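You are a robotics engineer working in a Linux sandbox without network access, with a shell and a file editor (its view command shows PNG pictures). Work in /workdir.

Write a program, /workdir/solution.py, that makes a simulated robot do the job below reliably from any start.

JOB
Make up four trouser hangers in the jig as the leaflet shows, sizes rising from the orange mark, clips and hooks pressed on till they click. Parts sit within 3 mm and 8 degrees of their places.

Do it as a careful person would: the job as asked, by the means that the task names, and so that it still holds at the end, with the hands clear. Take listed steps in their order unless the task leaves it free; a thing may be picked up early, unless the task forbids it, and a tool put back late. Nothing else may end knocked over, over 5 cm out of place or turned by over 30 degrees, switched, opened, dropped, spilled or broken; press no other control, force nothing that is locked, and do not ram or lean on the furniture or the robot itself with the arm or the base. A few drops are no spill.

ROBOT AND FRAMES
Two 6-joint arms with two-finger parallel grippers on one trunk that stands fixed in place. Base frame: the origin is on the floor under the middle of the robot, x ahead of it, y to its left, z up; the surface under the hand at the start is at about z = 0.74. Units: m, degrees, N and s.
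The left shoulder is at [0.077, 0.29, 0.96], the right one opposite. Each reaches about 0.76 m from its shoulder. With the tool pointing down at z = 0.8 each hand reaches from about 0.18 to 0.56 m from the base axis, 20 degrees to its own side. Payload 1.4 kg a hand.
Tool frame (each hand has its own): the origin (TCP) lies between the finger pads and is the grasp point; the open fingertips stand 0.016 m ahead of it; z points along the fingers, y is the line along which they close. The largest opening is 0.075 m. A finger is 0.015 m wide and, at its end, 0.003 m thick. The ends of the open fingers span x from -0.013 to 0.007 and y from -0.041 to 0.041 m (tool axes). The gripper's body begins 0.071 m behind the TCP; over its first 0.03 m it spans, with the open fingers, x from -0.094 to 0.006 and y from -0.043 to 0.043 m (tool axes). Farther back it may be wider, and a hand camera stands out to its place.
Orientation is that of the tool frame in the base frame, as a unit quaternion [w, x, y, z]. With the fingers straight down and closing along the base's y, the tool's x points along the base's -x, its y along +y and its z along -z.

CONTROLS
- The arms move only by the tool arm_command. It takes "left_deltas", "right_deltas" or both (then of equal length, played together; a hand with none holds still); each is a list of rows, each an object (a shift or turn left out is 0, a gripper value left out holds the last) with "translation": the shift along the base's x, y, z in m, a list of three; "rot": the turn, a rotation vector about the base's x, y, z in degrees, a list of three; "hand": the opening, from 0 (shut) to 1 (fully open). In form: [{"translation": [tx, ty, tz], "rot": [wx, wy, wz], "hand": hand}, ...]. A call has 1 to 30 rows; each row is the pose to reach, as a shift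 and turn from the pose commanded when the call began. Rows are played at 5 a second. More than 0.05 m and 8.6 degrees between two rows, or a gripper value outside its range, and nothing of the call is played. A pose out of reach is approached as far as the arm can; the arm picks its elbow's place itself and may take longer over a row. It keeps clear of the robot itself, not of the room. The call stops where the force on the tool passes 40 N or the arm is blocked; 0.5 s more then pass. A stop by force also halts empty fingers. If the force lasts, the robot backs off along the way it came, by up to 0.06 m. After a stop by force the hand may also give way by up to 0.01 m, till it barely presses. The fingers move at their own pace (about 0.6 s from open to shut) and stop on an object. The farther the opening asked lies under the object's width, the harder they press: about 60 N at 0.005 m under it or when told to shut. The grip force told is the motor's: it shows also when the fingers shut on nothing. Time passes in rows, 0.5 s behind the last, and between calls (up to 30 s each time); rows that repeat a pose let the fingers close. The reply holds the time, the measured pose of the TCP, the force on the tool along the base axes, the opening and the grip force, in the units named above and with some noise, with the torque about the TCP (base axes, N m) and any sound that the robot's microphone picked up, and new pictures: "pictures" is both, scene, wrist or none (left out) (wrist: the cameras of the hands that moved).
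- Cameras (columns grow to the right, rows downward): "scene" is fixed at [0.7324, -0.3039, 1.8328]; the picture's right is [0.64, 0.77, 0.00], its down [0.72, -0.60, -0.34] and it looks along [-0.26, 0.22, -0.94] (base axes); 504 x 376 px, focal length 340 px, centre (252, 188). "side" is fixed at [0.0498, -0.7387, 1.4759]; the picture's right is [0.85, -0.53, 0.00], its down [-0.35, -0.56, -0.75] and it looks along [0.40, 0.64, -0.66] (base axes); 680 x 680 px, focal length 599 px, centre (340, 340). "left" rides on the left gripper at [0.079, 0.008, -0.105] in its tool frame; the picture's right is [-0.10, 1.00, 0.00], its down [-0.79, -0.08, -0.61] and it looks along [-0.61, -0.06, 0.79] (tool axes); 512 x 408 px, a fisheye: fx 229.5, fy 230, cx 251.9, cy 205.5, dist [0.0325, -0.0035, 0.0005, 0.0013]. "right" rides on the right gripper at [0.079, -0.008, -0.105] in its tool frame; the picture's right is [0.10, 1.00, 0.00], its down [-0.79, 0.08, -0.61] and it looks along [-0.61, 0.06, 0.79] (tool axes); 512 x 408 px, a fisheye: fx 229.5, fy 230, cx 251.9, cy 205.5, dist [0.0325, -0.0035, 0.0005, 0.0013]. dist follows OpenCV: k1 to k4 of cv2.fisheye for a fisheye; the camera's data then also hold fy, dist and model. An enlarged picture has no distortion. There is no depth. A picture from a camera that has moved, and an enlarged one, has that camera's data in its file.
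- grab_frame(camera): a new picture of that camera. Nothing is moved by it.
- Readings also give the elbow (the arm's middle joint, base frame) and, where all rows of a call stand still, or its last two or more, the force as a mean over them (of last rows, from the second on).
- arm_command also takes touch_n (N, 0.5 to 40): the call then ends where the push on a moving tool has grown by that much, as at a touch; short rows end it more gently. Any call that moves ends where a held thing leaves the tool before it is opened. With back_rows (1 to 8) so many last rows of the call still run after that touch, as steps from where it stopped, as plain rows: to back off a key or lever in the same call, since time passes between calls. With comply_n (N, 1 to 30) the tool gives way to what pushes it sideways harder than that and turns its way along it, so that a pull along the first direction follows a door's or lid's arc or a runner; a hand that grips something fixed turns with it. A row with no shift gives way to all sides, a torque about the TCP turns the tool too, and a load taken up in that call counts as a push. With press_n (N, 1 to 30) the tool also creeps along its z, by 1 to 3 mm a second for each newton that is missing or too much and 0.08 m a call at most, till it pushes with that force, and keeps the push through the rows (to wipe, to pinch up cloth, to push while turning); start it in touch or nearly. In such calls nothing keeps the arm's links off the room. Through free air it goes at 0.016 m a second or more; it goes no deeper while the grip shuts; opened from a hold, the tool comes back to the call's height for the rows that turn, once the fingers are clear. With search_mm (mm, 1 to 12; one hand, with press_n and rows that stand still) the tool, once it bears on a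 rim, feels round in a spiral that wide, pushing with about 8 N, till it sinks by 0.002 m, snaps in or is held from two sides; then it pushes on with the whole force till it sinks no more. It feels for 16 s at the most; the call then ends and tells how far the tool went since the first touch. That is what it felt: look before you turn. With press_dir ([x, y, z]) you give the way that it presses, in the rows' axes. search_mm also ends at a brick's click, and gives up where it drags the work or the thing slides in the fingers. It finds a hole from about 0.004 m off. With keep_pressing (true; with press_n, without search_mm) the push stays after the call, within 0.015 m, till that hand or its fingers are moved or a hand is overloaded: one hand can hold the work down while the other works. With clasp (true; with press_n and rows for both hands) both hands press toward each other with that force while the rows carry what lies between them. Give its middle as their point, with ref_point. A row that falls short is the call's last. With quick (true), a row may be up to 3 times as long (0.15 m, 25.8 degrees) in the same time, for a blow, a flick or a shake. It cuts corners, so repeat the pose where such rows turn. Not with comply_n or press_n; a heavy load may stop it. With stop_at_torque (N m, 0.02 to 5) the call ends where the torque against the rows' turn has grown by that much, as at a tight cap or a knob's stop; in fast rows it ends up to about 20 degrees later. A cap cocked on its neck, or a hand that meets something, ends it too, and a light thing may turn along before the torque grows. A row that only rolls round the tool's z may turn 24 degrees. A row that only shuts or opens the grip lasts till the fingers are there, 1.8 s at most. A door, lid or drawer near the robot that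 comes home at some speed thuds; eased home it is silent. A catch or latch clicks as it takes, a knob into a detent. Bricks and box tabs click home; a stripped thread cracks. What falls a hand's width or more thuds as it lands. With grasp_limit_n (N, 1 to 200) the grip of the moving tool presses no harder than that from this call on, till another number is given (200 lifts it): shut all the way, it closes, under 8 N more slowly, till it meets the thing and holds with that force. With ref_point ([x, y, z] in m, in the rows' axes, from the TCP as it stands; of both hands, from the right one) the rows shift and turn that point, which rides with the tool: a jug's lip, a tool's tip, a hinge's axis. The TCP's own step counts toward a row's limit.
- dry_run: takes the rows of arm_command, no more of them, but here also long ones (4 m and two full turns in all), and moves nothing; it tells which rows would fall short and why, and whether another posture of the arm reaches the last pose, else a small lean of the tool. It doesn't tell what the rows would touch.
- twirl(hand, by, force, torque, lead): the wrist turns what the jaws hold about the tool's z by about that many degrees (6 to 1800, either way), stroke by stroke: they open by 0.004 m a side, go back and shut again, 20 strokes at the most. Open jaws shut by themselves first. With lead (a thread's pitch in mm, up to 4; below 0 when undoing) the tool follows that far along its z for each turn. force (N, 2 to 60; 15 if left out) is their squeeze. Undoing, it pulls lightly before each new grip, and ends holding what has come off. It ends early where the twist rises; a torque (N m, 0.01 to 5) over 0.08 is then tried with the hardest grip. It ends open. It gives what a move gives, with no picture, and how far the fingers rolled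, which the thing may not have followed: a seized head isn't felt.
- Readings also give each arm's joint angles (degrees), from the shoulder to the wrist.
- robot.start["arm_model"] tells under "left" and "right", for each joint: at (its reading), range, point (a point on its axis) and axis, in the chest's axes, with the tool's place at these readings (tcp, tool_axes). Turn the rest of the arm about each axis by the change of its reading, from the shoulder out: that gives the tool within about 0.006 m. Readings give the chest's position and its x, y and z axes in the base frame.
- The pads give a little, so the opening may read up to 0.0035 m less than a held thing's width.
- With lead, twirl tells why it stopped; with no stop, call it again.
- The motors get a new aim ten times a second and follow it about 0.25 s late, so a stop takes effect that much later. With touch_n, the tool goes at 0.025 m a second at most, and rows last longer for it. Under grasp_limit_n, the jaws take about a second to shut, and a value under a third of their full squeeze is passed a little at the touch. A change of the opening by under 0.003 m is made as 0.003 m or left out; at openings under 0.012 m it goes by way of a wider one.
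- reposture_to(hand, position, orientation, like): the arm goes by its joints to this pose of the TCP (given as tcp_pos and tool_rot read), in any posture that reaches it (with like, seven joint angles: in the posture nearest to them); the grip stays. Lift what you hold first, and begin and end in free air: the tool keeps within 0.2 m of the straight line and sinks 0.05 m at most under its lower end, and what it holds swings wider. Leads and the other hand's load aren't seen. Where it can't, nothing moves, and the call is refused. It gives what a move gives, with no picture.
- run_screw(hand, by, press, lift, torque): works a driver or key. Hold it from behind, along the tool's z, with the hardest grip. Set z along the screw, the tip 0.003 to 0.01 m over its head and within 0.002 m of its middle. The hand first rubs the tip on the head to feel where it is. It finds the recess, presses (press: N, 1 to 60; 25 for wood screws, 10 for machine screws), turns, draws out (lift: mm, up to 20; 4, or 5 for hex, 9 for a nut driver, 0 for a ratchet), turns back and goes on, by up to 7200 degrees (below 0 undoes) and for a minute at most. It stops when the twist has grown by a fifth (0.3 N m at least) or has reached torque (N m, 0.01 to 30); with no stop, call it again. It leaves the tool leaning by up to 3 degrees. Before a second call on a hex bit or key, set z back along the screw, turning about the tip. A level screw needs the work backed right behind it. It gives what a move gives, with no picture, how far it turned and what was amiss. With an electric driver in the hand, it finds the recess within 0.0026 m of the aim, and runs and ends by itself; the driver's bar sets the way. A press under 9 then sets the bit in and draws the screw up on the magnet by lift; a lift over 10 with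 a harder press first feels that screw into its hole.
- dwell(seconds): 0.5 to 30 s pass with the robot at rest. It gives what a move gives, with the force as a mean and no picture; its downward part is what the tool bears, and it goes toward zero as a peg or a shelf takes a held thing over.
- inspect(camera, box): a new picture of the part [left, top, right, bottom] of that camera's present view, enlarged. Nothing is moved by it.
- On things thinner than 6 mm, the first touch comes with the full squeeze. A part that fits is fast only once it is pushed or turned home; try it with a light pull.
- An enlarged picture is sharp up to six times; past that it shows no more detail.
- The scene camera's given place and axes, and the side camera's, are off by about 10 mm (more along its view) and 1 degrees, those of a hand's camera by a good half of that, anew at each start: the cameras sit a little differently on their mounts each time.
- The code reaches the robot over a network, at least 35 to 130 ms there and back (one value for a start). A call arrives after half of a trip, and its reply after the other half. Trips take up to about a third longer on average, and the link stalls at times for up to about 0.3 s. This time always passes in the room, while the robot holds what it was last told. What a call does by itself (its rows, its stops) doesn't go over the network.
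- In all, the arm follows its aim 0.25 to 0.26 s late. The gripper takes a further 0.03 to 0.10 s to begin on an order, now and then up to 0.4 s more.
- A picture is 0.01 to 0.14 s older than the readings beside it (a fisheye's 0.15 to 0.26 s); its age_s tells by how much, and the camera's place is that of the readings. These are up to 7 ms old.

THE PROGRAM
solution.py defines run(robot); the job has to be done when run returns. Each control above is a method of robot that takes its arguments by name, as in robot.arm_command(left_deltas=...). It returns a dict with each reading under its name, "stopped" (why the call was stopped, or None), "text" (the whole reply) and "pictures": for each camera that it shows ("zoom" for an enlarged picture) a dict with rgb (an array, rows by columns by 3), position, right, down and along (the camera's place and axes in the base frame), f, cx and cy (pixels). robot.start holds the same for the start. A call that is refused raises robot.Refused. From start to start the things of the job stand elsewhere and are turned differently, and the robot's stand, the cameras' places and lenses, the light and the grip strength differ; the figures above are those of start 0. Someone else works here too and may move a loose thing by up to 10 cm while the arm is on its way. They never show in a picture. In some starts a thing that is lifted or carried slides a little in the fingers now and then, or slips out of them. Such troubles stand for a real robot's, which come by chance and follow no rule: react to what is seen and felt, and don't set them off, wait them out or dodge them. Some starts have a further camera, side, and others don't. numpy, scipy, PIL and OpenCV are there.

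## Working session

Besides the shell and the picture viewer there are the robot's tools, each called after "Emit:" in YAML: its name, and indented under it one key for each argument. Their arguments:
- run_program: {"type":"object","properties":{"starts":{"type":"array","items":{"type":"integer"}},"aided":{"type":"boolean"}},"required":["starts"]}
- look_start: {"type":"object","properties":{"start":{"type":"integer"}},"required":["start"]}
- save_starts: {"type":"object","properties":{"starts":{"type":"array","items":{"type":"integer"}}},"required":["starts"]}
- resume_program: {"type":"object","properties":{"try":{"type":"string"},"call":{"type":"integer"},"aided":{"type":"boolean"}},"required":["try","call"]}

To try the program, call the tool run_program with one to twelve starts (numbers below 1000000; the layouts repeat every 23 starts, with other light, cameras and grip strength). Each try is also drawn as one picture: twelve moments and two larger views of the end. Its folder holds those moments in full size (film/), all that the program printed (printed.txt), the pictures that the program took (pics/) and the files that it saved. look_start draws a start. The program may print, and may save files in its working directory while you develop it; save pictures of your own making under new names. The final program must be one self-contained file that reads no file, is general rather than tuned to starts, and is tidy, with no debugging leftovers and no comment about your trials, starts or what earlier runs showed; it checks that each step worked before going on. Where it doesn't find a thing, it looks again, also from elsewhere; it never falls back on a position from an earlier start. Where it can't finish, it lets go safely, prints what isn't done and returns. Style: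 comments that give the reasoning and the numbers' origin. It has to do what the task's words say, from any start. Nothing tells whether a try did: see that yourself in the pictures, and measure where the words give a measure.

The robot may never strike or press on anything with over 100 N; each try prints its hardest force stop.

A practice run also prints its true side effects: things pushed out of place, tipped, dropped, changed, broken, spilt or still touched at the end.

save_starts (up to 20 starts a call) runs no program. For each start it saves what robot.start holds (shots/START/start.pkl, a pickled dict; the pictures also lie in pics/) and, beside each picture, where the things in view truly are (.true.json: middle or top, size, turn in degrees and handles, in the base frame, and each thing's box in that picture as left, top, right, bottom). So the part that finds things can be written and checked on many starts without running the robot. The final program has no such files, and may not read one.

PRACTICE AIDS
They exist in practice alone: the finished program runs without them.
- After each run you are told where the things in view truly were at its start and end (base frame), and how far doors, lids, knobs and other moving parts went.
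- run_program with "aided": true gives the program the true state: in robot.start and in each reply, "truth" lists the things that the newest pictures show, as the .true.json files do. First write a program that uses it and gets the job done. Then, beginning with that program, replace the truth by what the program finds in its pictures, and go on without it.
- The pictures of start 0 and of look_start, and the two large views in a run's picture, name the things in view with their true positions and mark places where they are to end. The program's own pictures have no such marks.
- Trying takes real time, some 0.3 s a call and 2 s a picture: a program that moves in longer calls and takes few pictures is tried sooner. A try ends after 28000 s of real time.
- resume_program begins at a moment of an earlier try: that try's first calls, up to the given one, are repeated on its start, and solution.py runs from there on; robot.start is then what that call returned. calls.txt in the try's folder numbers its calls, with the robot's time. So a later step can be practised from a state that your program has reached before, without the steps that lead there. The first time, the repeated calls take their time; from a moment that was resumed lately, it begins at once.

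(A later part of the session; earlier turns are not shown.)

```bash
cd /workdir; wc -l src/*.py exp/dbg.py
```

```text
   236 src/arm.py
   296 src/cell.py
   251 src/fit.py
   181 src/job.py
   154 src/kin.py
   302 src/main.py
    76 src/parts.py
   311 src/plan.py
   154 src/route.py
   320 src/survey.py
    62 exp/dbg.py
  2343 total
```

```bash
cd /workdir; M=14 python3 dev/st.py 29 2>&1 | cut -c1-170 | head -150
```

```text
29_96 (L4) b1 b1 b1 b1 c1 c1 c1 c1 | c594 p132 END real 1383 s cpu 117 s
   c138 p36 [bar 1] NOTE swung 48 [8.4 31.3 34.4 -105.4 21.6 8.6]
   c142 p37 [bar 1] a bar had to be let go anyhow put_aside
   c372 p84 [right clip 4] ! ['stopped in (right hand): the force on the tool passed its limit at 54 N
   c372 p84 [right clip 4] the right arm was stopped (stopped in row 6 (right hand): the force on the tool passed its limit at 54 N (the 
   c380 p86 [right clip 4] a clip is not where it was pick
   c406 p92 [right clip 4] the part is not seen in the other hand hand_over
   c487 p107 [right clip 4] NOTE swung 52 [-0.8 -2.1 1.2 -7.1 0.4 -3.9]
   c544 p118 [right clip 4] a pose is out of reach joints_for<fit+
   c551 p120 [right clip 4] the left arm fell short travel<fit
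   c557 p124 [right clip 4] a pose is out of reach joints_for<line<thread<fit
   c560 p125 [right clip 4] the left arm fell short travel<fit
   c590 p131 [right clip 4] ! ["stopped in (right hand): the force on the tool changed by as much as was asked
29_98 (L6) b1 b1 b1 b1 c1 c1 c1 c1 | c564 p126 END real 1347 s cpu 112 s
   c371 p87 [right clip 4] a pose is out of reach joints_for<fit+++
   c492 p111 [right clip 4] the left arm fell short travel<fit
   c494 p112 [right clip 4] a pose is out of reach joints_for<fit++
29_101 (L9) b1 b1 b1 b1 c1 c1 c1 c1 c1 c1 c1 | c653 p168 END real 4801 s cpu 2864 s
   c67 p20 [bring out clip 20] === bring out clip 20
   c72 p22 [bring out clip 20] a clip is not where it was pick<bring_out++
   c87 p26 [bring out clip 6.5] === bring out clip 6.5
   c491 p118 [right clip 1] a clip is not where it was pick+
   c501 p121 [right clip 1] no hand can take a clip as it lies take_up
   c508 p123 [right clip 1] a clip is not where it was pick+
   c519 p126 [right clip 1] a clip is not where it was take_up+
   c539 p132 [right clip 1] a clip is not where it was pick+
   c549 p135 [right clip 1] a clip is not where it was take_up
   c565 p140 [right clip 1] a clip is not where it was pick++
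   c581 p145 [right clip 1] a clip is not where it was take_up
   c591 p148 [right clip 1] a clip is not where it was pick
   c595 p149 [right clip 1] no hand can take a clip as it lies take_up
   c601 p151 [right clip 1] a clip is not where it was pick++++++++
29_102 (L10) b1 b1 b1 b1 c1 c1 c1 c1 c1 c1 c1 c1 m7 m1 m1 m4 h1 h1 h1 h1 | c1001 p205 END real 2490 s cpu 183 s
   c64 p18 [bring out hook 20] === bring out hook 20
   c93 p26 [bar 4] NOTE swung 33 [-20 2.5 6.8 2.4 32.6 5.5]
   c95 p27 [bar 4] ! ["stopped in (left hand): the force on the tool changed by as much as was asked
   c97 p27 [bar 4] a bar could not be made out in the fingers check_grip<aim<fit
   c435 p100 [right clip 3] ! ['stopped in (right hand): the held thing left the tool
   c435 p100 [right clip 3] the right arm was stopped (stopped in row 18 (right hand): the held thing left the tool; 
   c503 p114 [right clip 2] the fingers did not close on the part as planned close_on<hand_over++
   c674 p140 [red marker] a red marker does not go in thread<fit
29_103 (L11) b3 b1 b1 b1 c1 c1 c1 c1 c1 c1 c1 | c782 p133 END real 2105 s cpu 491 s
   c209 p49 [left clip 3] a clip is not where it was pick
   c473 p99 [right clip 2] ! ['heard: thud' 'stopped in (left hand): the held thing left the tool
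   c473 p99 [right clip 2] the left arm was stopped (stopped in row 6 (left hand): the held thing left the tool; 
   c566 p112 [right clip 1] a clip is not where it was take_up
   c587 p115 [right clip 1] no hand can take a clip as it lies take_up
   c591 p116 [right clip 1] a clip is not where it was take_up
29_104 (L12) b7 b1 b1 b1 c1 c1 c1 c1 c3 c1 c1 c1 m2 m1 m4 m1 h1 h7 h1 h1 | c1032 p210 END real 2326 s cpu 187 s
   c76 p23 [bar 4] NOTE swung 45 [-16 0.3 4.6 6.2 31.4 17.3]
   c76 p24 [bar 4] a bar has turned in the fingers aim<fit
   c82 p27 [bar 4] NOTE swung 38 [-1.5 -1.3 3.9 0.9 6.5 -3.4]
   c126 p28 [bar 4] a bar does not go in thread<fit
   c128 p29 [bar 4] NOTE swung 49 [16 -4.9 2.9 -5.6 -30.7 -19.9]
   c133 p32 [bar 4] NOTE swung 38 [0.3 -0 -0 -0.2 -1.1 -0.2]
   c195 p49 [bar 1] NOTE swung 35 [-0.3 -0.1 0.2 0.2 0 0.3]
   c569 p123 [right clip 1] NOTE swung 50 [36.3 1.5 17.6 2 -47.6 0.6]
   c570 p125 [right clip 1] a clip has turned in the fingers aim<fit
   c575 p127 [right clip 1] the part is not seen in the other hand hand_over
   c577 p128 [right clip 1] NOTE swung 54 [-26 -22.6 17.3 -31.1 11.7 -31.3]
   c666 p149 [green marker] a green marker is not where it was pick
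   c670 p150 [green marker] a green marker is not where it was take_up
   c843 p181 [hook 3] the fingers did not close on the part as planned close_on<hand_over
29_105 (L13) b1 b1 b1 b1 c1 c1 c1 c1 c39 | c933 p158 END real 2135 s cpu 147 s
   c379 p87 [right clip 4] a pose is out of reach joints_for<fit
   c422 p97 [right clip 4] the right clip 4 is not well seated check_seat<fit
   c432 p99 [right clip 4] the fingers did not close on the part as planned close_on<pick+
   c493 p109 [right clip 4] a clip is not in its seat check_seat<fit
   c556 p116 [right clip 4] the part is not seen in the other hand hand_over
   c590 p124 [right clip 4] a pose is out of reach joints_for<line<thread<fit+
   c688 p132 [right clip 4] a clip does not go in thread<fit
   c694 p136 [right clip 4] a pose is out of reach joints_for<line<thread<fit
   c753 p140 [right clip 4] a clip does not go in thread<fit
   c799 p144 [right clip 4] ! ['right ( the arm is stretched; short by 0.004 m and 0.0 degrees)']
   c812 p144 [right clip 4] a clip does not go in thread<fit
   c818 p148 [right clip 4] a pose is out of reach joints_for<line<thread<fit
   c874 p152 [right clip 4] a clip does not go in thread<fit+
   c929 p157 [right clip 4] ! ["stopped in (right hand): the force on the tool changed by as much as was asked
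29_106 (L14) b1 b1 b1 b1 c1 c1 c1 c1 c1 c1 c1 c1 m2 m1 m2 m1 h2 h1 h1 | c1061 p183 END real 2272 s cpu 205 s
   c743 p158 [hook 3] ! ['heard: thud' 'stopped in (right hand): the held thing left the tool
   c743 p158 [hook 3] the right arm was stopped (stopped in row 13 (right hand): the held thing left the tool; 
   c762 p162 [hook 3] ! ['heard: thud' 'stopped in (right hand): the held thing left the tool
   c762 p162 [hook 3] the right arm was stopped (stopped in row 24 (right hand): the held thing left the tool; 
   c763 p162 [hook 3] ! ['heard: thud']+
   c858 p173 [hook 2] ! ['stopped in (left hand): the held thing left the tool
   c858 p173 [hook 2] the left arm was stopped (stopped in row 8 (left hand): the held thing left the tool; 
29_107 (L15) b1 b1 b1 b1 c1 c2 c1 c1 c1 c1 c1 c1 m2 m1 m2 m2 h1 h1 h1 | c1421 p244 END real 6509 s cpu 3326 s
   c289 p62 [left clip 3] the left clip 3 is not well seated check_seat<fit
   c303 p65 [left clip 3] NOTE swung 46 [-0.1 -3.2 -5.5 -5.5 -0.3 2.9]
   c315 p68 [left clip 3] NOTE swung 39 [0.1 0.7 0.3 0.5 0.8 0.3]
   c361 p78 [left clip 2] ! ['stopped in (right hand): the held thing left the tool
   c361 p78 [left clip 2] the right arm was stopped (stopped in row 4 (right hand): the held thing left the tool; 
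   c832 p167 [hook 4] ! ['stopped in (left hand): the held thing left the tool
   c832 p167 [hook 4] the left arm was stopped (stopped in row 15 (left hand): the held thing left the tool; 
   c935 p180 [hook 3] ! ['stopped in (left hand): the force on the tool passed its limit at 48 N
   c935 p180 [hook 3] the hand did not get to its grasp close_on<pick
   c949 p183 [hook 3] nopath right [6 67.8 37.8 73.5 -26.7 95.4] [36.9 47.6 122.7 -78.1 -65.6 -103.4] [array([17.4 332  168.9]) arra
   c949 p183 [hook 3] there is no free path travel<hand_over
   c952 p184 [hook 3] nopath right [6 67.8 37.8 73.5 -26.7 95.4] [37.3 47 123.5 -77.2 -64.5 -104.5] [array([17.4 331.7 168.9]) array
   c952 p184 [hook 3] there is no free path travel<hand_over
   c955 p185 [hook 3] nopath right [6 67.8 37.8 73.5 -26.7 95.4] [37.3 47.2 123.5 -77.7 -64.4 -104.5] [array([17.4 331.6 168.9]) arr
29_108 (L16) b1 b1 b1 b1 c1 c1 c3 c1 c1 c1 c1 c1 m1 m2 m1 m1 h1 h1 h5 h1 | c875 p187 END real 2077 s cpu 168 s
   c51 p15 [bring out clip 8.9] === bring out clip 8.9
bar 40 first 0.95 mean 1.2 | clip 67 first 0.94 mean 1.6 | marker 20 first 0.50 mean 1.9 | hook 18 first 0.83 mean 1.6 | 
```

```bash
cd /workdir; cat src/plan.py src/route.py
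```

```text
# ---------------------------------------------------------------- room for the hands
def hand_skin():
    """Points on a shut hand, the side each moves to as it opens, and the room each needs."""
    groups = []
    for s, finger in zip((-1, 1), FINGERS):
        tip = np.vstack([finger.pieces[0], np.array(box((-3.5, 5.5), (0, s * 2.5), (16,))) / 1000])
        groups += [(skin([piece], mm / 1000), s) for piece, mm in zip([tip, *finger.pieces[1:]], (3, 6, 10, 11))]
    body = [box((-94, 6), (-43, 43), (-90, -71)), box((-94, -70), (-22, 22), (-110, -90)),
            lathe([(29, -90), (29, -195)], 12, (-44, 0)), box((-16, 76), (-8, 8), (-129, -120)),
            [(x, y, z) for y in (-19, 19) for x, z in ((70, -123), (84, -138), (101, -125), (88, -109))]]
    groups.append((skin([np.array(p) / 1000 for p in body], 0.011), 0))
    points = np.vstack([p for p, _ in groups])
    sides = np.concatenate([np.full(len(p), s) for p, s in groups])
    # The fingertips are placed to a millimetre; the hand's tilt adds to that farther back.
    return points, sides[:, None] * [0, 0.5, 0], 0.0006 + 0.045 * np.linalg.norm(points - [0.002, 0, 0.016], axis=1)


HAND, HAND_SIDES, HAND_ROOM = hand_skin()
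TIPS = HAND[:, 2] > 0.012
HAND_CORNERS = np.array([(*p, 1000) for p in box((-94, 6), (-43, 43), (-80, -190)) + [(101, 0, -125)]]) / 1000
JIG_SKIN = np.vstack([skin([p], 0.0025) for p in JIG.pieces if p[:, 2].max() > 0.005]
                     + [skin([np.array(p) / 1000], 0.0025) for s in (-1, 1) for p in (
                         box((s * 169 - 20, s * 170 - 20), (-430, 430), (-10, 0)), box((-190, 150), (s * 429, s * 430), (-10, 0)))])


def hand_points(T, opening):
    return apply(T, HAND + opening * HAND_SIDES)


def link_centres(side, q):
    """Centres of 50 mm balls that cover the arm from the shoulder to the wrist motors."""
    points, axes, _ = chain(side, q)
    forearm = points[2] + rz(q[0]) @ ry(q[1] + q[2]) @ [-0.06, 0, 0.04]
    return np.vstack([np.linspace(points[1], points[2], 6)[1:], np.linspace(forearm, points[3], 6),
                      points[4], points[4] - 0.045 * axes[4]])


def from_plate(points):
    """Distances from the plate that the arms stand on."""
    x, y, z = points.T
    return np.linalg.norm(np.maximum([x - 0.15, np.abs(y) - 0.48, np.abs(z - 0.83) - 0.04], 0), axis=0)


def from_body(points):
    """The least distance of some points from the robot's plate, the arms' feet and the mast."""
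    x, y, z = points.T
    feet = np.hypot(np.hypot(x - 0.06, np.abs(y) - 0.3), np.maximum(z - 0.96, 0)) - 0.058
    return min(from_plate(points).min(), feet.min(), np.hypot(np.maximum(x, 0), y).min() - 0.062)


def berth(side, q, opening=0.035):
    """How much nearer the robot would let an arm come to its body: as dry_run tells, it keeps 16 mm."""
    joints, _, T = chain(side, q)
    hand, balls = hand_points(T, opening), link_centres(side, q)
    return min(from_body(hand), from_body(balls[-2:]) - 0.024, from_plate(balls[6:-2]).min() - 0.045,
               cdist(np.linspace(joints[1], joints[2], 6), hand[::3]).min() - 0.046) - 0.016


def may_push(arm, T, force):
    """Whether the robot accepts the aim that pushes down with this force; it lies well beyond the tool's pose T."""
    q = arm.posture(T)
    aim = q + force * arm.give(q)
    return berth(arm.side, q) > 0.012 and berth(arm.side, aim) > 0.004 and leeway(aim) > -2


class Space:
    """Everything that a hand must keep off: the ground, the furniture, the fixture and some parts."""

    def __init__(self, jig, parts, but=None):
        # What lies on the table is in front of the leaflet's foot.
        self.jig, self.foot = jig, max(0.2, apply(inv(jig), but.centre())[0] + 0.045 if but else 0)
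        parts = [part for part in parts if part is not but]
        self.tree = cKDTree(np.vstack([apply(jig, JIG_SKIN)] + [apply(p.T, p.kind.skin) for p in parts]), balanced_tree=False)

    def gaps(self, points, most=0.025):
        local = apply(inv(self.jig), points)
        z = points[:, 2]
        # The leaflet leans back behind the board, and odds and ends lie to its left.
        leaflet = (z - TABLE_TOP - 2.2 * (local[:, 0] - np.where(np.abs(local[:, 1] + 0.04) < 0.29, self.foot, 0.26))) / 2.4
        clutter = np.maximum(0.53 - local[:, 1], z - TABLE_TOP - 0.06)
        return np.minimum.reduce([self.tree.query(points, distance_upper_bound=most)[0],
                                  z - ground(self.jig, points), leaflet, clutter, from_plate(points) - 0.002])

    def room(self, T, opening):
        return (self.gaps(hand_points(T, opening), 0.016) - HAND_ROOM).min()


def arms_apart(a, qa, b, qb):
    """The room between one arm's links and the other's links and hand, and the other way round."""
    balls = [link_centres(arm.side, q) for arm, q in ((a, qa), (b, qb))]
    hands = [hand_points(fk(arm.side, q), 0.05)[::6] for arm, q in ((a, qa), (b, qb))]
    return min(cdist(*balls).min() - 0.1, cdist(balls[0], hands[1]).min() - 0.055, cdist(balls[1], hands[0]).min() - 0.055)


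# ---------------------------------------------------------------- grasps
class Hold:
    """A place to grip a part (mm): between two faces along `axis`, or, if round, anywhere across it.

    At need it may be taken as far off as `span`. With `fitting` it serves to put the part in its place.
    """

    def __init__(self, centre, span, axis, width, cost, fitting=False, round_=False, squares_up=False):
        self.centre, self.span = np.array(centre) / 1000, np.array(span) / 1000
        self.axis, self.width = unit(axis), width / 1000
        self.cost, self.fitting, self.round, self.squares_up = cost, fitting, round_, squares_up


BARS.holds = [Hold((0, 0, 32), (0, 0, 4), Z, 12, 0, fitting=True, round_=True)] + \
    [Hold((0, y, 12), (0, 6, 3), X, 7, 0.5, fitting=True) for y in (-26, 26)] + \
    [Hold((0, y, 9), (0, 9, 0), Z, 18, 0.5) for y in (-45, -28, 28, 45)]
CLIPS.holds = [Hold((0, 0, 45), (6, 0, 5), Y, 22, 0, fitting=True, squares_up=True)] + \
    [Hold((0, 0, z), span, axis, width, 0.2, squares_up=True)
     for z in (10, 24) for span, axis, width in (((6, 0, 7), Y, 22), ((0, 7, 7), X, 17))] + \
    [Hold((0, 0, 28), (5, 6, 0), Z, 56, 2.5, squares_up=True)]
for each in MARKERS:
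    each.holds = [Hold((0, 0, 9), (0, 0, 4), Z, 22, 0, fitting=True, round_=True),
                  Hold((0, 0, 8), (7, 7, 0), Z, 16, 1, squares_up=True)]
HOOKS.holds = [Hold((0, 0, 25.5), (0, 0, 1), Z, 15, 0, fitting=True, round_=True)] + \
    [Hold((0, 0, LOOP_Z), (0, 0, 0), rx(a * DEG) @ Y, 44, 0.5) for a in (-10, 5, 20, 35, 50)] + \
    [Hold((0, *at), (0, 0, 0), X, 4, 1.2) for at in WIRE[3:-1:3]]
# A curved wire that is pinched in its own plane may roll over between the pads, so it costs more.
HOOKS.holds += [Hold((0, *(a + b) / 2), (0, 0, 0), (0, *(b - a)), 4, 2.5, round_=True) for a, b in zip(WIRE[::2], WIRE[1::2])]


class Grasp:
    """The tool at T, opened so far, about to take a hold; `grip` is the tool's pose in the part's frame then."""

    def __init__(self, arm, hold, T, grip, opening, cost):
        self.arm, self.hold, self.T, self.grip, self.opening, self.cost = arm, hold, T, grip, opening, cost


def closings(hold, T):
    """Directions to close along, each with the turn that the fingers give the part, and a cost."""
    axis = T[:3, :3] @ hold.axis
    level = unit(np.cross(axis, UP)) if abs(axis[2]) < 0.97 else unit(np.cross(axis, X))
    if hold.round:
        return [(rot(axis * a * DEG) @ level, np.eye(3), 0) for a in range(0, 360, 15)]
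    turns = [(np.zeros(3), 0)]
    if hold.squares_up:
        turns += [(s * 16 * DEG * about, 1) for s in (-1, 1) for about in (level, np.cross(axis, level))]
    return [(s * rot(turn) @ axis, rot(turn), cost) for turn, cost in turns for s in (-1, 1)]


# Where a hold is pinched, in the tool's frame: 7 mm from the fingers' ends.
PINCH = np.array([0.0005, 0, 0.0085])


def bite(point):
    """How far inside the outline of a finger pad a point of the tool's frame lies."""
    x, z = point[0], point[2]
    return min(0.007 - x, 0.0155 - z, (0.0212 - x - z) / 1.41, (x + 0.0055 + 0.83 * (0.0145 - z)) / 1.3)


def strain(ease):
    """A cost for postures near a limit."""
    return 1.5 * np.maximum(0, 1 - ease / 14) ** 2


def awkwardness(arm, tools, least=3, fitting=False):
    """The cost of working with the tool at these poses: least with level fingers and a slight lean.

    At a lean of 53 degrees the hand camera is level with the fingertips and no longer sees into the jig.
    """
    ease = arm.ease(tools, shifted(tools, 0.04 * UP))
    lean = np.arctan2(-tools[..., 2, 0], -tools[..., 2, 2]) / DEG
    ahead = (tools[..., 0, :] @ HAND_CORNERS.T).min(-1)
    cost = 5 * tools[..., 2, 1] ** 2 + ((lean - 15) / 50) ** 2 + strain(ease) + ramp(ahead, 0.19, 0.15)
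    if fitting:
        cost = np.where(lean < 58, cost + (np.maximum(lean - 28, 0) / 14) ** 2, np.inf)
    return np.where((ease > least) & (np.abs(tools[..., 2, 1]) < 0.55) & (np.abs(lean - 20) < 65 - 3 * least), cost, np.inf)


def own_room(kind, grip, opening):
    """The room between the hand and the part that it is round."""
    return (kind.tree.query(hand_points(grip, opening), distance_upper_bound=0.012)[0] - np.minimum(HAND_ROOM, 0.003)).min()


def checked(arm, kind, T, space, hold, centre, tool, squared, cost):
    """The grasp near `tool` for which there is room, lifted clear of the ground if need be; else None."""
    lift = max((ground(space.jig, tips) + 0.0013 - tips[:, 2]).max()
               for tips in (hand_points(tool, hold.width + extra)[TIPS] for extra in (0, 0.009)))
    for more in (0, 0.002, 0.004):
        at = shifted(tool, (max(lift, 0) + more) * UP)
        depth = bite(apply(inv(at), centre))
        if depth < 0.001:
            break
        if own_room(kind, inv(squared) @ at, hold.width + 0.005) < 0:
            continue
        room = space.room(at, hold.width + 0.009)
        if room < -0.004:
            break
        if room > 0 and space.room(at, hold.width) > 0:
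            # The aim that holds the soft arm in a pose can lie a centimetre nearer to the body than the pose itself.
            spare = min(berth(arm.side, arm.posture(shifted(at, up * UP)), hold.width + 0.018) for up in (0, 0.03))
            if not spare > 0:
                break
            cost += 5 * ramp(spare, 0.014, 0)
            for extra, dearer in ((0.018, 0), (0.013, 0.3), (0.009, 0.8)):
                opening = hold.width + extra
                if own_room(kind, inv(T) @ at, opening) > 0 and (extra < 0.01 or space.room(at, opening + 0.003) > 0):
                    return Grasp(arm, hold, at, inv(squared) @ at, opening, cost + dearer + 0.5 * max(0, 4.5 - depth * 1000))
    return None


LEANS = np.array([pose(ry(-a * DEG)) for a in range(-30, 72, 5)])


def grasps(arm, kind, T, space, fitting=False, onward=None, each=2, dice=None):
    """Ways for an arm to hold a part that is at T, roughly the best first, `each` to a closing direction.

    `onward` tells what grips (the tool's poses in the part's frame) would cost afterwards.
    With `dice` the holds are varied at random, to find a way at the end of the reach or in a tight corner.
    """
    def vary(by):
        return np.asarray(by) * (dice.uniform(-1, 1, 3) if dice else 0.0)

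    options = []
    for hold in kind.holds:
        for y, turn, cost in closings(hold, T) if hold.fitting or not fitting else ():
            askew = rot(vary([8 * DEG] * 3))
            y, centre = askew @ y, apply(T, hold.centre + vary(hold.span))
            if abs(y[2]) < 0.55:
                down = unit(y[2] * y - UP)
                tools = (pose(np.c_[np.cross(y, down), y, down] @ rot(vary([0, 2.5 * DEG, 0])), centre) @ LEANS
                         @ pose(None, -np.abs(vary([0.003, 0, 0.004])) - PINCH))
                squared, taken = T if hold.round else turned(T, askew @ turn, centre), []
                costs = hold.cost + cost + awkwardness(arm, tools, 1 if dice else 3, fitting and not onward) + (3 if dice else 0)
                if onward and np.isfinite(costs).any():
                    costs += onward(inv(squared) @ tools)
                options += [(costs[k], k, taken, (hold, centre, tools[k], squared)) for k in np.nonzero(np.isfinite(costs))[0]]
    for cost, k, taken, option in sorted(options, key=lambda o: o[0]):
        if onward or (len(taken) < each and all(abs(k - other) > 2 for other in taken)):
            grasp = checked(arm, kind, T, space, *option, cost)
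            if grasp:
                taken.append(k)
                yield grasp


def last_resorts(arms, kind, T, space):
    dice = np.random.default_rng(0)
    for _ in range(150):
        for arm in arms:
            yield from grasps(arm, kind, T, space, dice=dice)


def best(found, count):
    return sorted(itertools.islice(found, count), key=lambda f: f.cost)


for each in KINDS:
    each.tree = cKDTree(each.skin)
    each.twins = np.array([pose(rz(a * DEG)) for a in range(0, 360, 360 if each is HOOKS else 10 if each in MARKERS else 180)])


def setting(kind, held, places, space, slack=0.0):
    """The best way to lower a held part into one of these poses without changing the grip; else None.

    With `slack` less room will do, and at need the part may go in as far askew as its seat allows.
    """
    arm, width = held.arm, held.hold.width
    tries = [(places, 0, 25)]
    if slack:
        shares = np.unique(np.array(box(*[np.linspace(-1, 1, 5)] * 3)) * (kind.entry.askew > 0), axis=0)
        tries.append((np.array([nudged(T, np.r_[0, 0, 0, share * kind.entry.askew]) for share in shares for T in places]),
                      np.repeat((shares ** 2).sum(1), len(places)), 200))
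    for poses, dearer, most in tries:
        tools = poses @ held.grip
        costs = awkwardness(arm, tools, 0 if slack else 3, True) + dearer
        for k in np.argsort(costs)[:most]:
            if (np.isfinite(costs[k]) and space.room(tools[k], width + 0.009) > -slack
                    and may_push(arm, tools[k], kind.entry.push)
                    and all(space.room(shifted(tools[k], up * UP), width) > -slack for up in (0.008, 0.016, 0.025))):
                return Grasp(arm, held.hold, tools[k], held.grip, width + 0.009, costs[k])
    return None


def passes(kind, held, wanted, slack=0.0):
    """Of the wanted grasps, those that a second hand can take while the first one holds the part."""
    width = held.hold.width
    tree = cKDTree(np.vstack([hand_points(backed(held.grip, back), width + extra)
                              for back, extra in ((0, 0), (0, 0.01), (0.02, 0.01))]), balanced_tree=False)
    need = 0.003 + 2.5 * HAND_ROOM - slack
    for grasp in wanted:
        opening = grasp.hold.width + 0.014
        for grip in kind.twins @ grasp.grip:
            if all((tree.query(hand_points(backed(grip, back), gap)[::step], distance_upper_bound=0.03)[0] > need[::step]).all()
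                   and (not back or own_room(kind, backed(grip, back), gap) > 0)
                   for back, gap, step in ((0, opening, 12), (0, grasp.hold.width, 1), (0, opening, 1),
                                           (0.012, opening, 2), (0.025, opening, 2))):
                yield Grasp(grasp.arm, grasp.hold, None, grip, opening, grasp.cost)


TURNS = np.array([pose(R) for R in Rotation.random(1500, random_state=0).as_matrix()])


def station(kind, giver, taker, space):
    """Where to hand a part over, and at what cost: low, and beside the jig, in case it should fall."""
    spots = np.array([(x, y, z) for x in (-0.11, 0) for y in (-0.22, 0, 0.22) for z in (0.1, 0.16, 0.24)])
    places = np.concatenate([shifted(TURNS @ pose(None, -kind.centre), spot) for spot in apply(space.jig, spots)])
    costs = np.repeat(5 * spots[:, 2] + 1.0 * (spots[:, 1] == 0), len(TURNS))
    for grasp in (giver, taker):
        ease = grasp.arm.ease(places @ grasp.grip, places @ backed(grasp.grip, 0.045))
        places, costs = places[ease > 5], (costs + strain(ease / 1.5))[ease > 5]
    for k in np.argsort(costs)[:60]:
        tools = [places[k] @ grasp.grip for grasp in (giver, taker)]
        points = np.vstack([apply(places[k], kind.coarse)] + [hand_points(backed(T, back), 0.05)[::8] for T in tools for back in (0, 0.045)])
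        if space.gaps(points).min() > 0.022 and arms_apart(giver.arm, giver.arm.posture(tools[0]), taker.arm, taker.arm.posture(tools[1])) > 0.01 \
                and all(berth(g.arm.side, g.arm.posture(backed(T, back)), 0.06) > 0.015 for g, T in zip((giver, taker), tools) for back in (0, 0.045)):
            return places[k], costs[k]
    return None, np.inf

# ---------------------------------------------------------------- from where a part lies to where it belongs
class Step:
    """What to do next with a held part, and the cost of all that remains."""

    def __init__(self, cost=np.inf, what=None, grasp=None, place=None):
        self.cost, self.what, self.grasp, self.place = cost, what, grasp, place

    def __lt__(self, other):
        return self.cost < other.cost


def grips_in_air(arm, kind):
    """Grasps from all sides, for a hand that only holds a part while the other takes it anew."""
    for hold in kind.holds:
        for y, _, cost in closings(hold, np.eye(4))[::6 if hold.round else 1]:
            for lean in range(0, 360, 30) if hold.cost < 2 and not cost else ():
                z = rot(y * lean * DEG) @ unit(np.cross(y, X if abs(y[0]) < 0.9 else Y))
                grip = pose(np.c_[np.cross(y, z), y, z], hold.centre) @ pose(None, -PINCH)
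                if own_room(kind, grip, hold.width + 0.005) > 0:
                    yield Grasp(arm, hold, None, grip, None, hold.cost)


def free_spots(space, arms, radius):
    """The 40 spots beside the jig that come nearest to having so much room, within these arms' reach, and their costs."""
    spots = apply(space.jig, [(x, y, 0) for x in np.arange(-0.16, 0.13, 0.02) for y in np.arange(-0.36, 0.39, 0.02)
                              if x < -0.145 or abs(y) > 0.16])
    spots = spots[spots[:, 0] > 0.27]
    reach = sum(np.maximum(np.linalg.norm((spots - BASE[arm.side])[:, :2], axis=1) - 0.46, 0) for arm in arms)
    costs = 8 * reach + 100 * np.maximum(radius - space.tree.query(spots + 0.03 * UP)[0], 0)
    keep = np.argsort(costs)[:40]
    return spots[keep], costs[keep]


class Route:
    """Plans the grasps that take a part to `goal`: directly, from hand to hand, or by laying it down."""

    def __init__(self, arms, kind, goal, space, failed, dice):
        self.arms, self.kind, self.space, self.places = arms, kind, space, goal @ kind.twins
        self.failed, self.dice = failed, dice
        self.finals = {arm: best((g for g in grasps(arm, kind, goal, space, fitting=True, each=4)
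                                  if may_push(arm, g.T, kind.entry.push + 5)), 30) for arm in arms}

    def surcharge(self, grasp):
        """A grasp costs more for each one like it that has failed."""
        return 2 * sum(f.arm is grasp.arm and f.hold is grasp.hold and np.linalg.norm(f.grip - grasp.grip) < 0.6 for f in self.failed)

    def ranked(self, found):
        return sorted((Grasp(g.arm, g.hold, g.T, g.grip, g.opening, g.cost + self.surcharge(g)) for g in found), key=lambda g: g.cost)

    def directly(self, held, slack=0.0):
        end = held.hold.fitting and setting(self.kind, held, self.places, self.space, slack)
        return Step(end.cost, 'fit', end) if end else Step()

    def by_hand(self, held, again=False, slack=0.0, limit=np.inf):
        other, = (arm for arm in self.arms if arm is not held.arm)
        if self.kind in MARKERS or not self.finals[held.arm if again else other]:
            return Step()
        wanted = self.ranked(self.finals[other])
        if again:
            wanted = sorted(grips_in_air(other, self.kind), key=lambda g: g.cost + 3 * self.dice.random())
        steps = [Step()]
        for taker in itertools.islice(passes(self.kind, held, wanted, slack), 40 if again else 10):
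            if 2.5 * (1 + again) + taker.cost > min(limit, min(steps).cost) or len(steps) > 3:
                break
            rest = self.by_hand(taker).cost if again else 0
            if rest < np.inf:
                place, cost = station(self.kind, held, taker, self.space)
                steps += [Step(2 + taker.cost + cost + rest, 'pass', taker, place)] * (place is not None)
        return min(steps)

    def resting_places(self):
        """Poses in which the part could be let go on a free spot of the board, and their costs."""
        spots, spot_costs = free_spots(self.space, self.arms, 0.06)
        places, costs = [], []
        for R, cost in self.kind.releases:
            for yaw in range(0, 360, 20):
                T = pose(rz(yaw * DEG) @ R) @ pose(None, -self.kind.centre)
                lift = 0.0005 - apply(T, self.kind.shape.corners)[:, 2].min()
                places += [shifted(T, spot + lift * UP) for spot in spots]
                costs += list(spot_costs + cost)
        return np.array(places), np.array(costs)

    def layings(self, held):
        """Ways to lay a held part down on a free spot, the easiest first."""
        places, costs = self.resting_places()
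        costs = costs + awkwardness(held.arm, places @ held.grip) + self.dice.random(len(costs))
        arm, opening, space = held.arm, held.hold.width + 0.012, self.space
        order = [k for k in np.argsort(costs)[:600] if np.isfinite(costs[k])]
        # Where the hand itself would touch the board first, the part has to fall the last few millimetres.
        for fall, k in itertools.product((0.001, 0.004, 0.009, 0.016), order):
            tool, points = shifted(places[k] @ held.grip, fall * UP), apply(places[k], self.kind.coarse)
            if (hand_points(tool, opening)[:, 2] - HAND_ROOM > BOARD_TOP).all() and space.tree.query(points)[0].min() > 0.007 \
                    and np.allclose(ground(space.jig, points), BOARD_TOP) and space.room(tool, opening) > 0 \
                    and berth(arm.side, arm.posture(tool), opening) > 0.012:
                yield Step(8 + costs[k] + 200 * fall, 'lay', Grasp(arm, held.hold, tool, held.grip, opening, 0), places[k])

    def by_table(self, held):
        """Lay the part down so that, if possible, the next grasp leads to the goal."""
        steps = [Step()]
        for step in itertools.islice(self.layings(held), 8):
            onward = self.first_grasp(come_to_rest(self.kind, step.place, self.space.jig), may_lay=False).cost
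            steps.append(Step(step.cost + min(onward, 20), 'lay', step.grasp, step.place))
            if onward < 1.5 * len(steps):
                break
        return min(steps)

    def next_step(self, held):
        """The part is in the hand, a little off what was planned: allow for that."""
        step = self.directly(held, 0.0015)
        step.cost += self.surcharge(held)
        for again, worth in ((False, 5), (True, 9)):
            if step.cost > worth:
                step = min(step, self.by_hand(held, again, 0.002, step.cost))
        return step if step.cost < 14 else min(step, self.by_table(held))

    def first_grasp(self, T, may_lay=True, must_lay=False):
        """How to take up the part from the pose T."""
        kind, space, steps = self.kind, self.space, [Step()]
        for arm in self.arms if not must_lay else ():
            found = grasps(arm, kind, T, space, fitting=True, onward=lambda grips: awkwardness(arm, self.places[:, None] @ grips, fitting=True).min(0))
            for grasp in self.ranked(best(found, 40)):
                if grasp.cost < min(steps).cost:
                    steps.append(Step(grasp.cost + self.directly(grasp).cost, 'fit', grasp))
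        if min(steps).cost < 3.5:
            return min(steps)
        picks = self.ranked(g for arm in self.arms for g in best(grasps(arm, kind, T, space, each=4 if kind in MARKERS else 2), 25))
        picks = picks or self.ranked(best(last_resorts(self.arms, kind, T, space), 10))
        for again in (False, True) if not must_lay else ():
            for grasp in picks[:8] if again else picks:
                left = min(steps).cost - grasp.cost
                if left > (7 if again else 3):
                    steps.append(Step(grasp.cost + self.by_hand(grasp, again, limit=left).cost, 'pass', grasp))
        if may_lay and min(steps).cost == np.inf:
            steps += [Step(grasp.cost + next(self.layings(grasp), Step()).cost, 'lay', grasp) for grasp in picks[:12]]
        return min(steps)


def come_to_rest(kind, T, jig):
    """Where a part will be after it is let go at T, just above the board."""
    part = Part(kind, T)
    if kind in MARKERS and T[2, 2] > 0.7:
        part.T = turned(T, rot(unit(np.cross(T[:3, 2], UP)) * math.acos(min(T[2, 2], 1))), part.centre())
    part.let_rest(jig)
    return part.T


for each in BARS, CLIPS, HOOKS:
    each.releases = [(rot(np.cross(R[:, 2], UP) * tilt * DEG) @ R, cost + abs(tilt) / 10) for tilt in (0, -15, 15)
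                     for R, cost in [(ON_FACE, 0), (ON_BACK, 0)] + [(ON_SIDE, 1), (ON_SIDE.T, 1)] * (each is CLIPS)]
# A marker that is let go within 54 degrees of upright (11 mm radius, middle 8 mm up) rocks on to its end.
for each in MARKERS:
    each.releases = [(ry(tilt * DEG) @ rz(spin * DEG), cost) for tilt, cost in ((0, 0), (15, 0.3), (30, 0.8), (90, 4))
                     for spin in range(0, 360 if tilt else 1, 30)]
```

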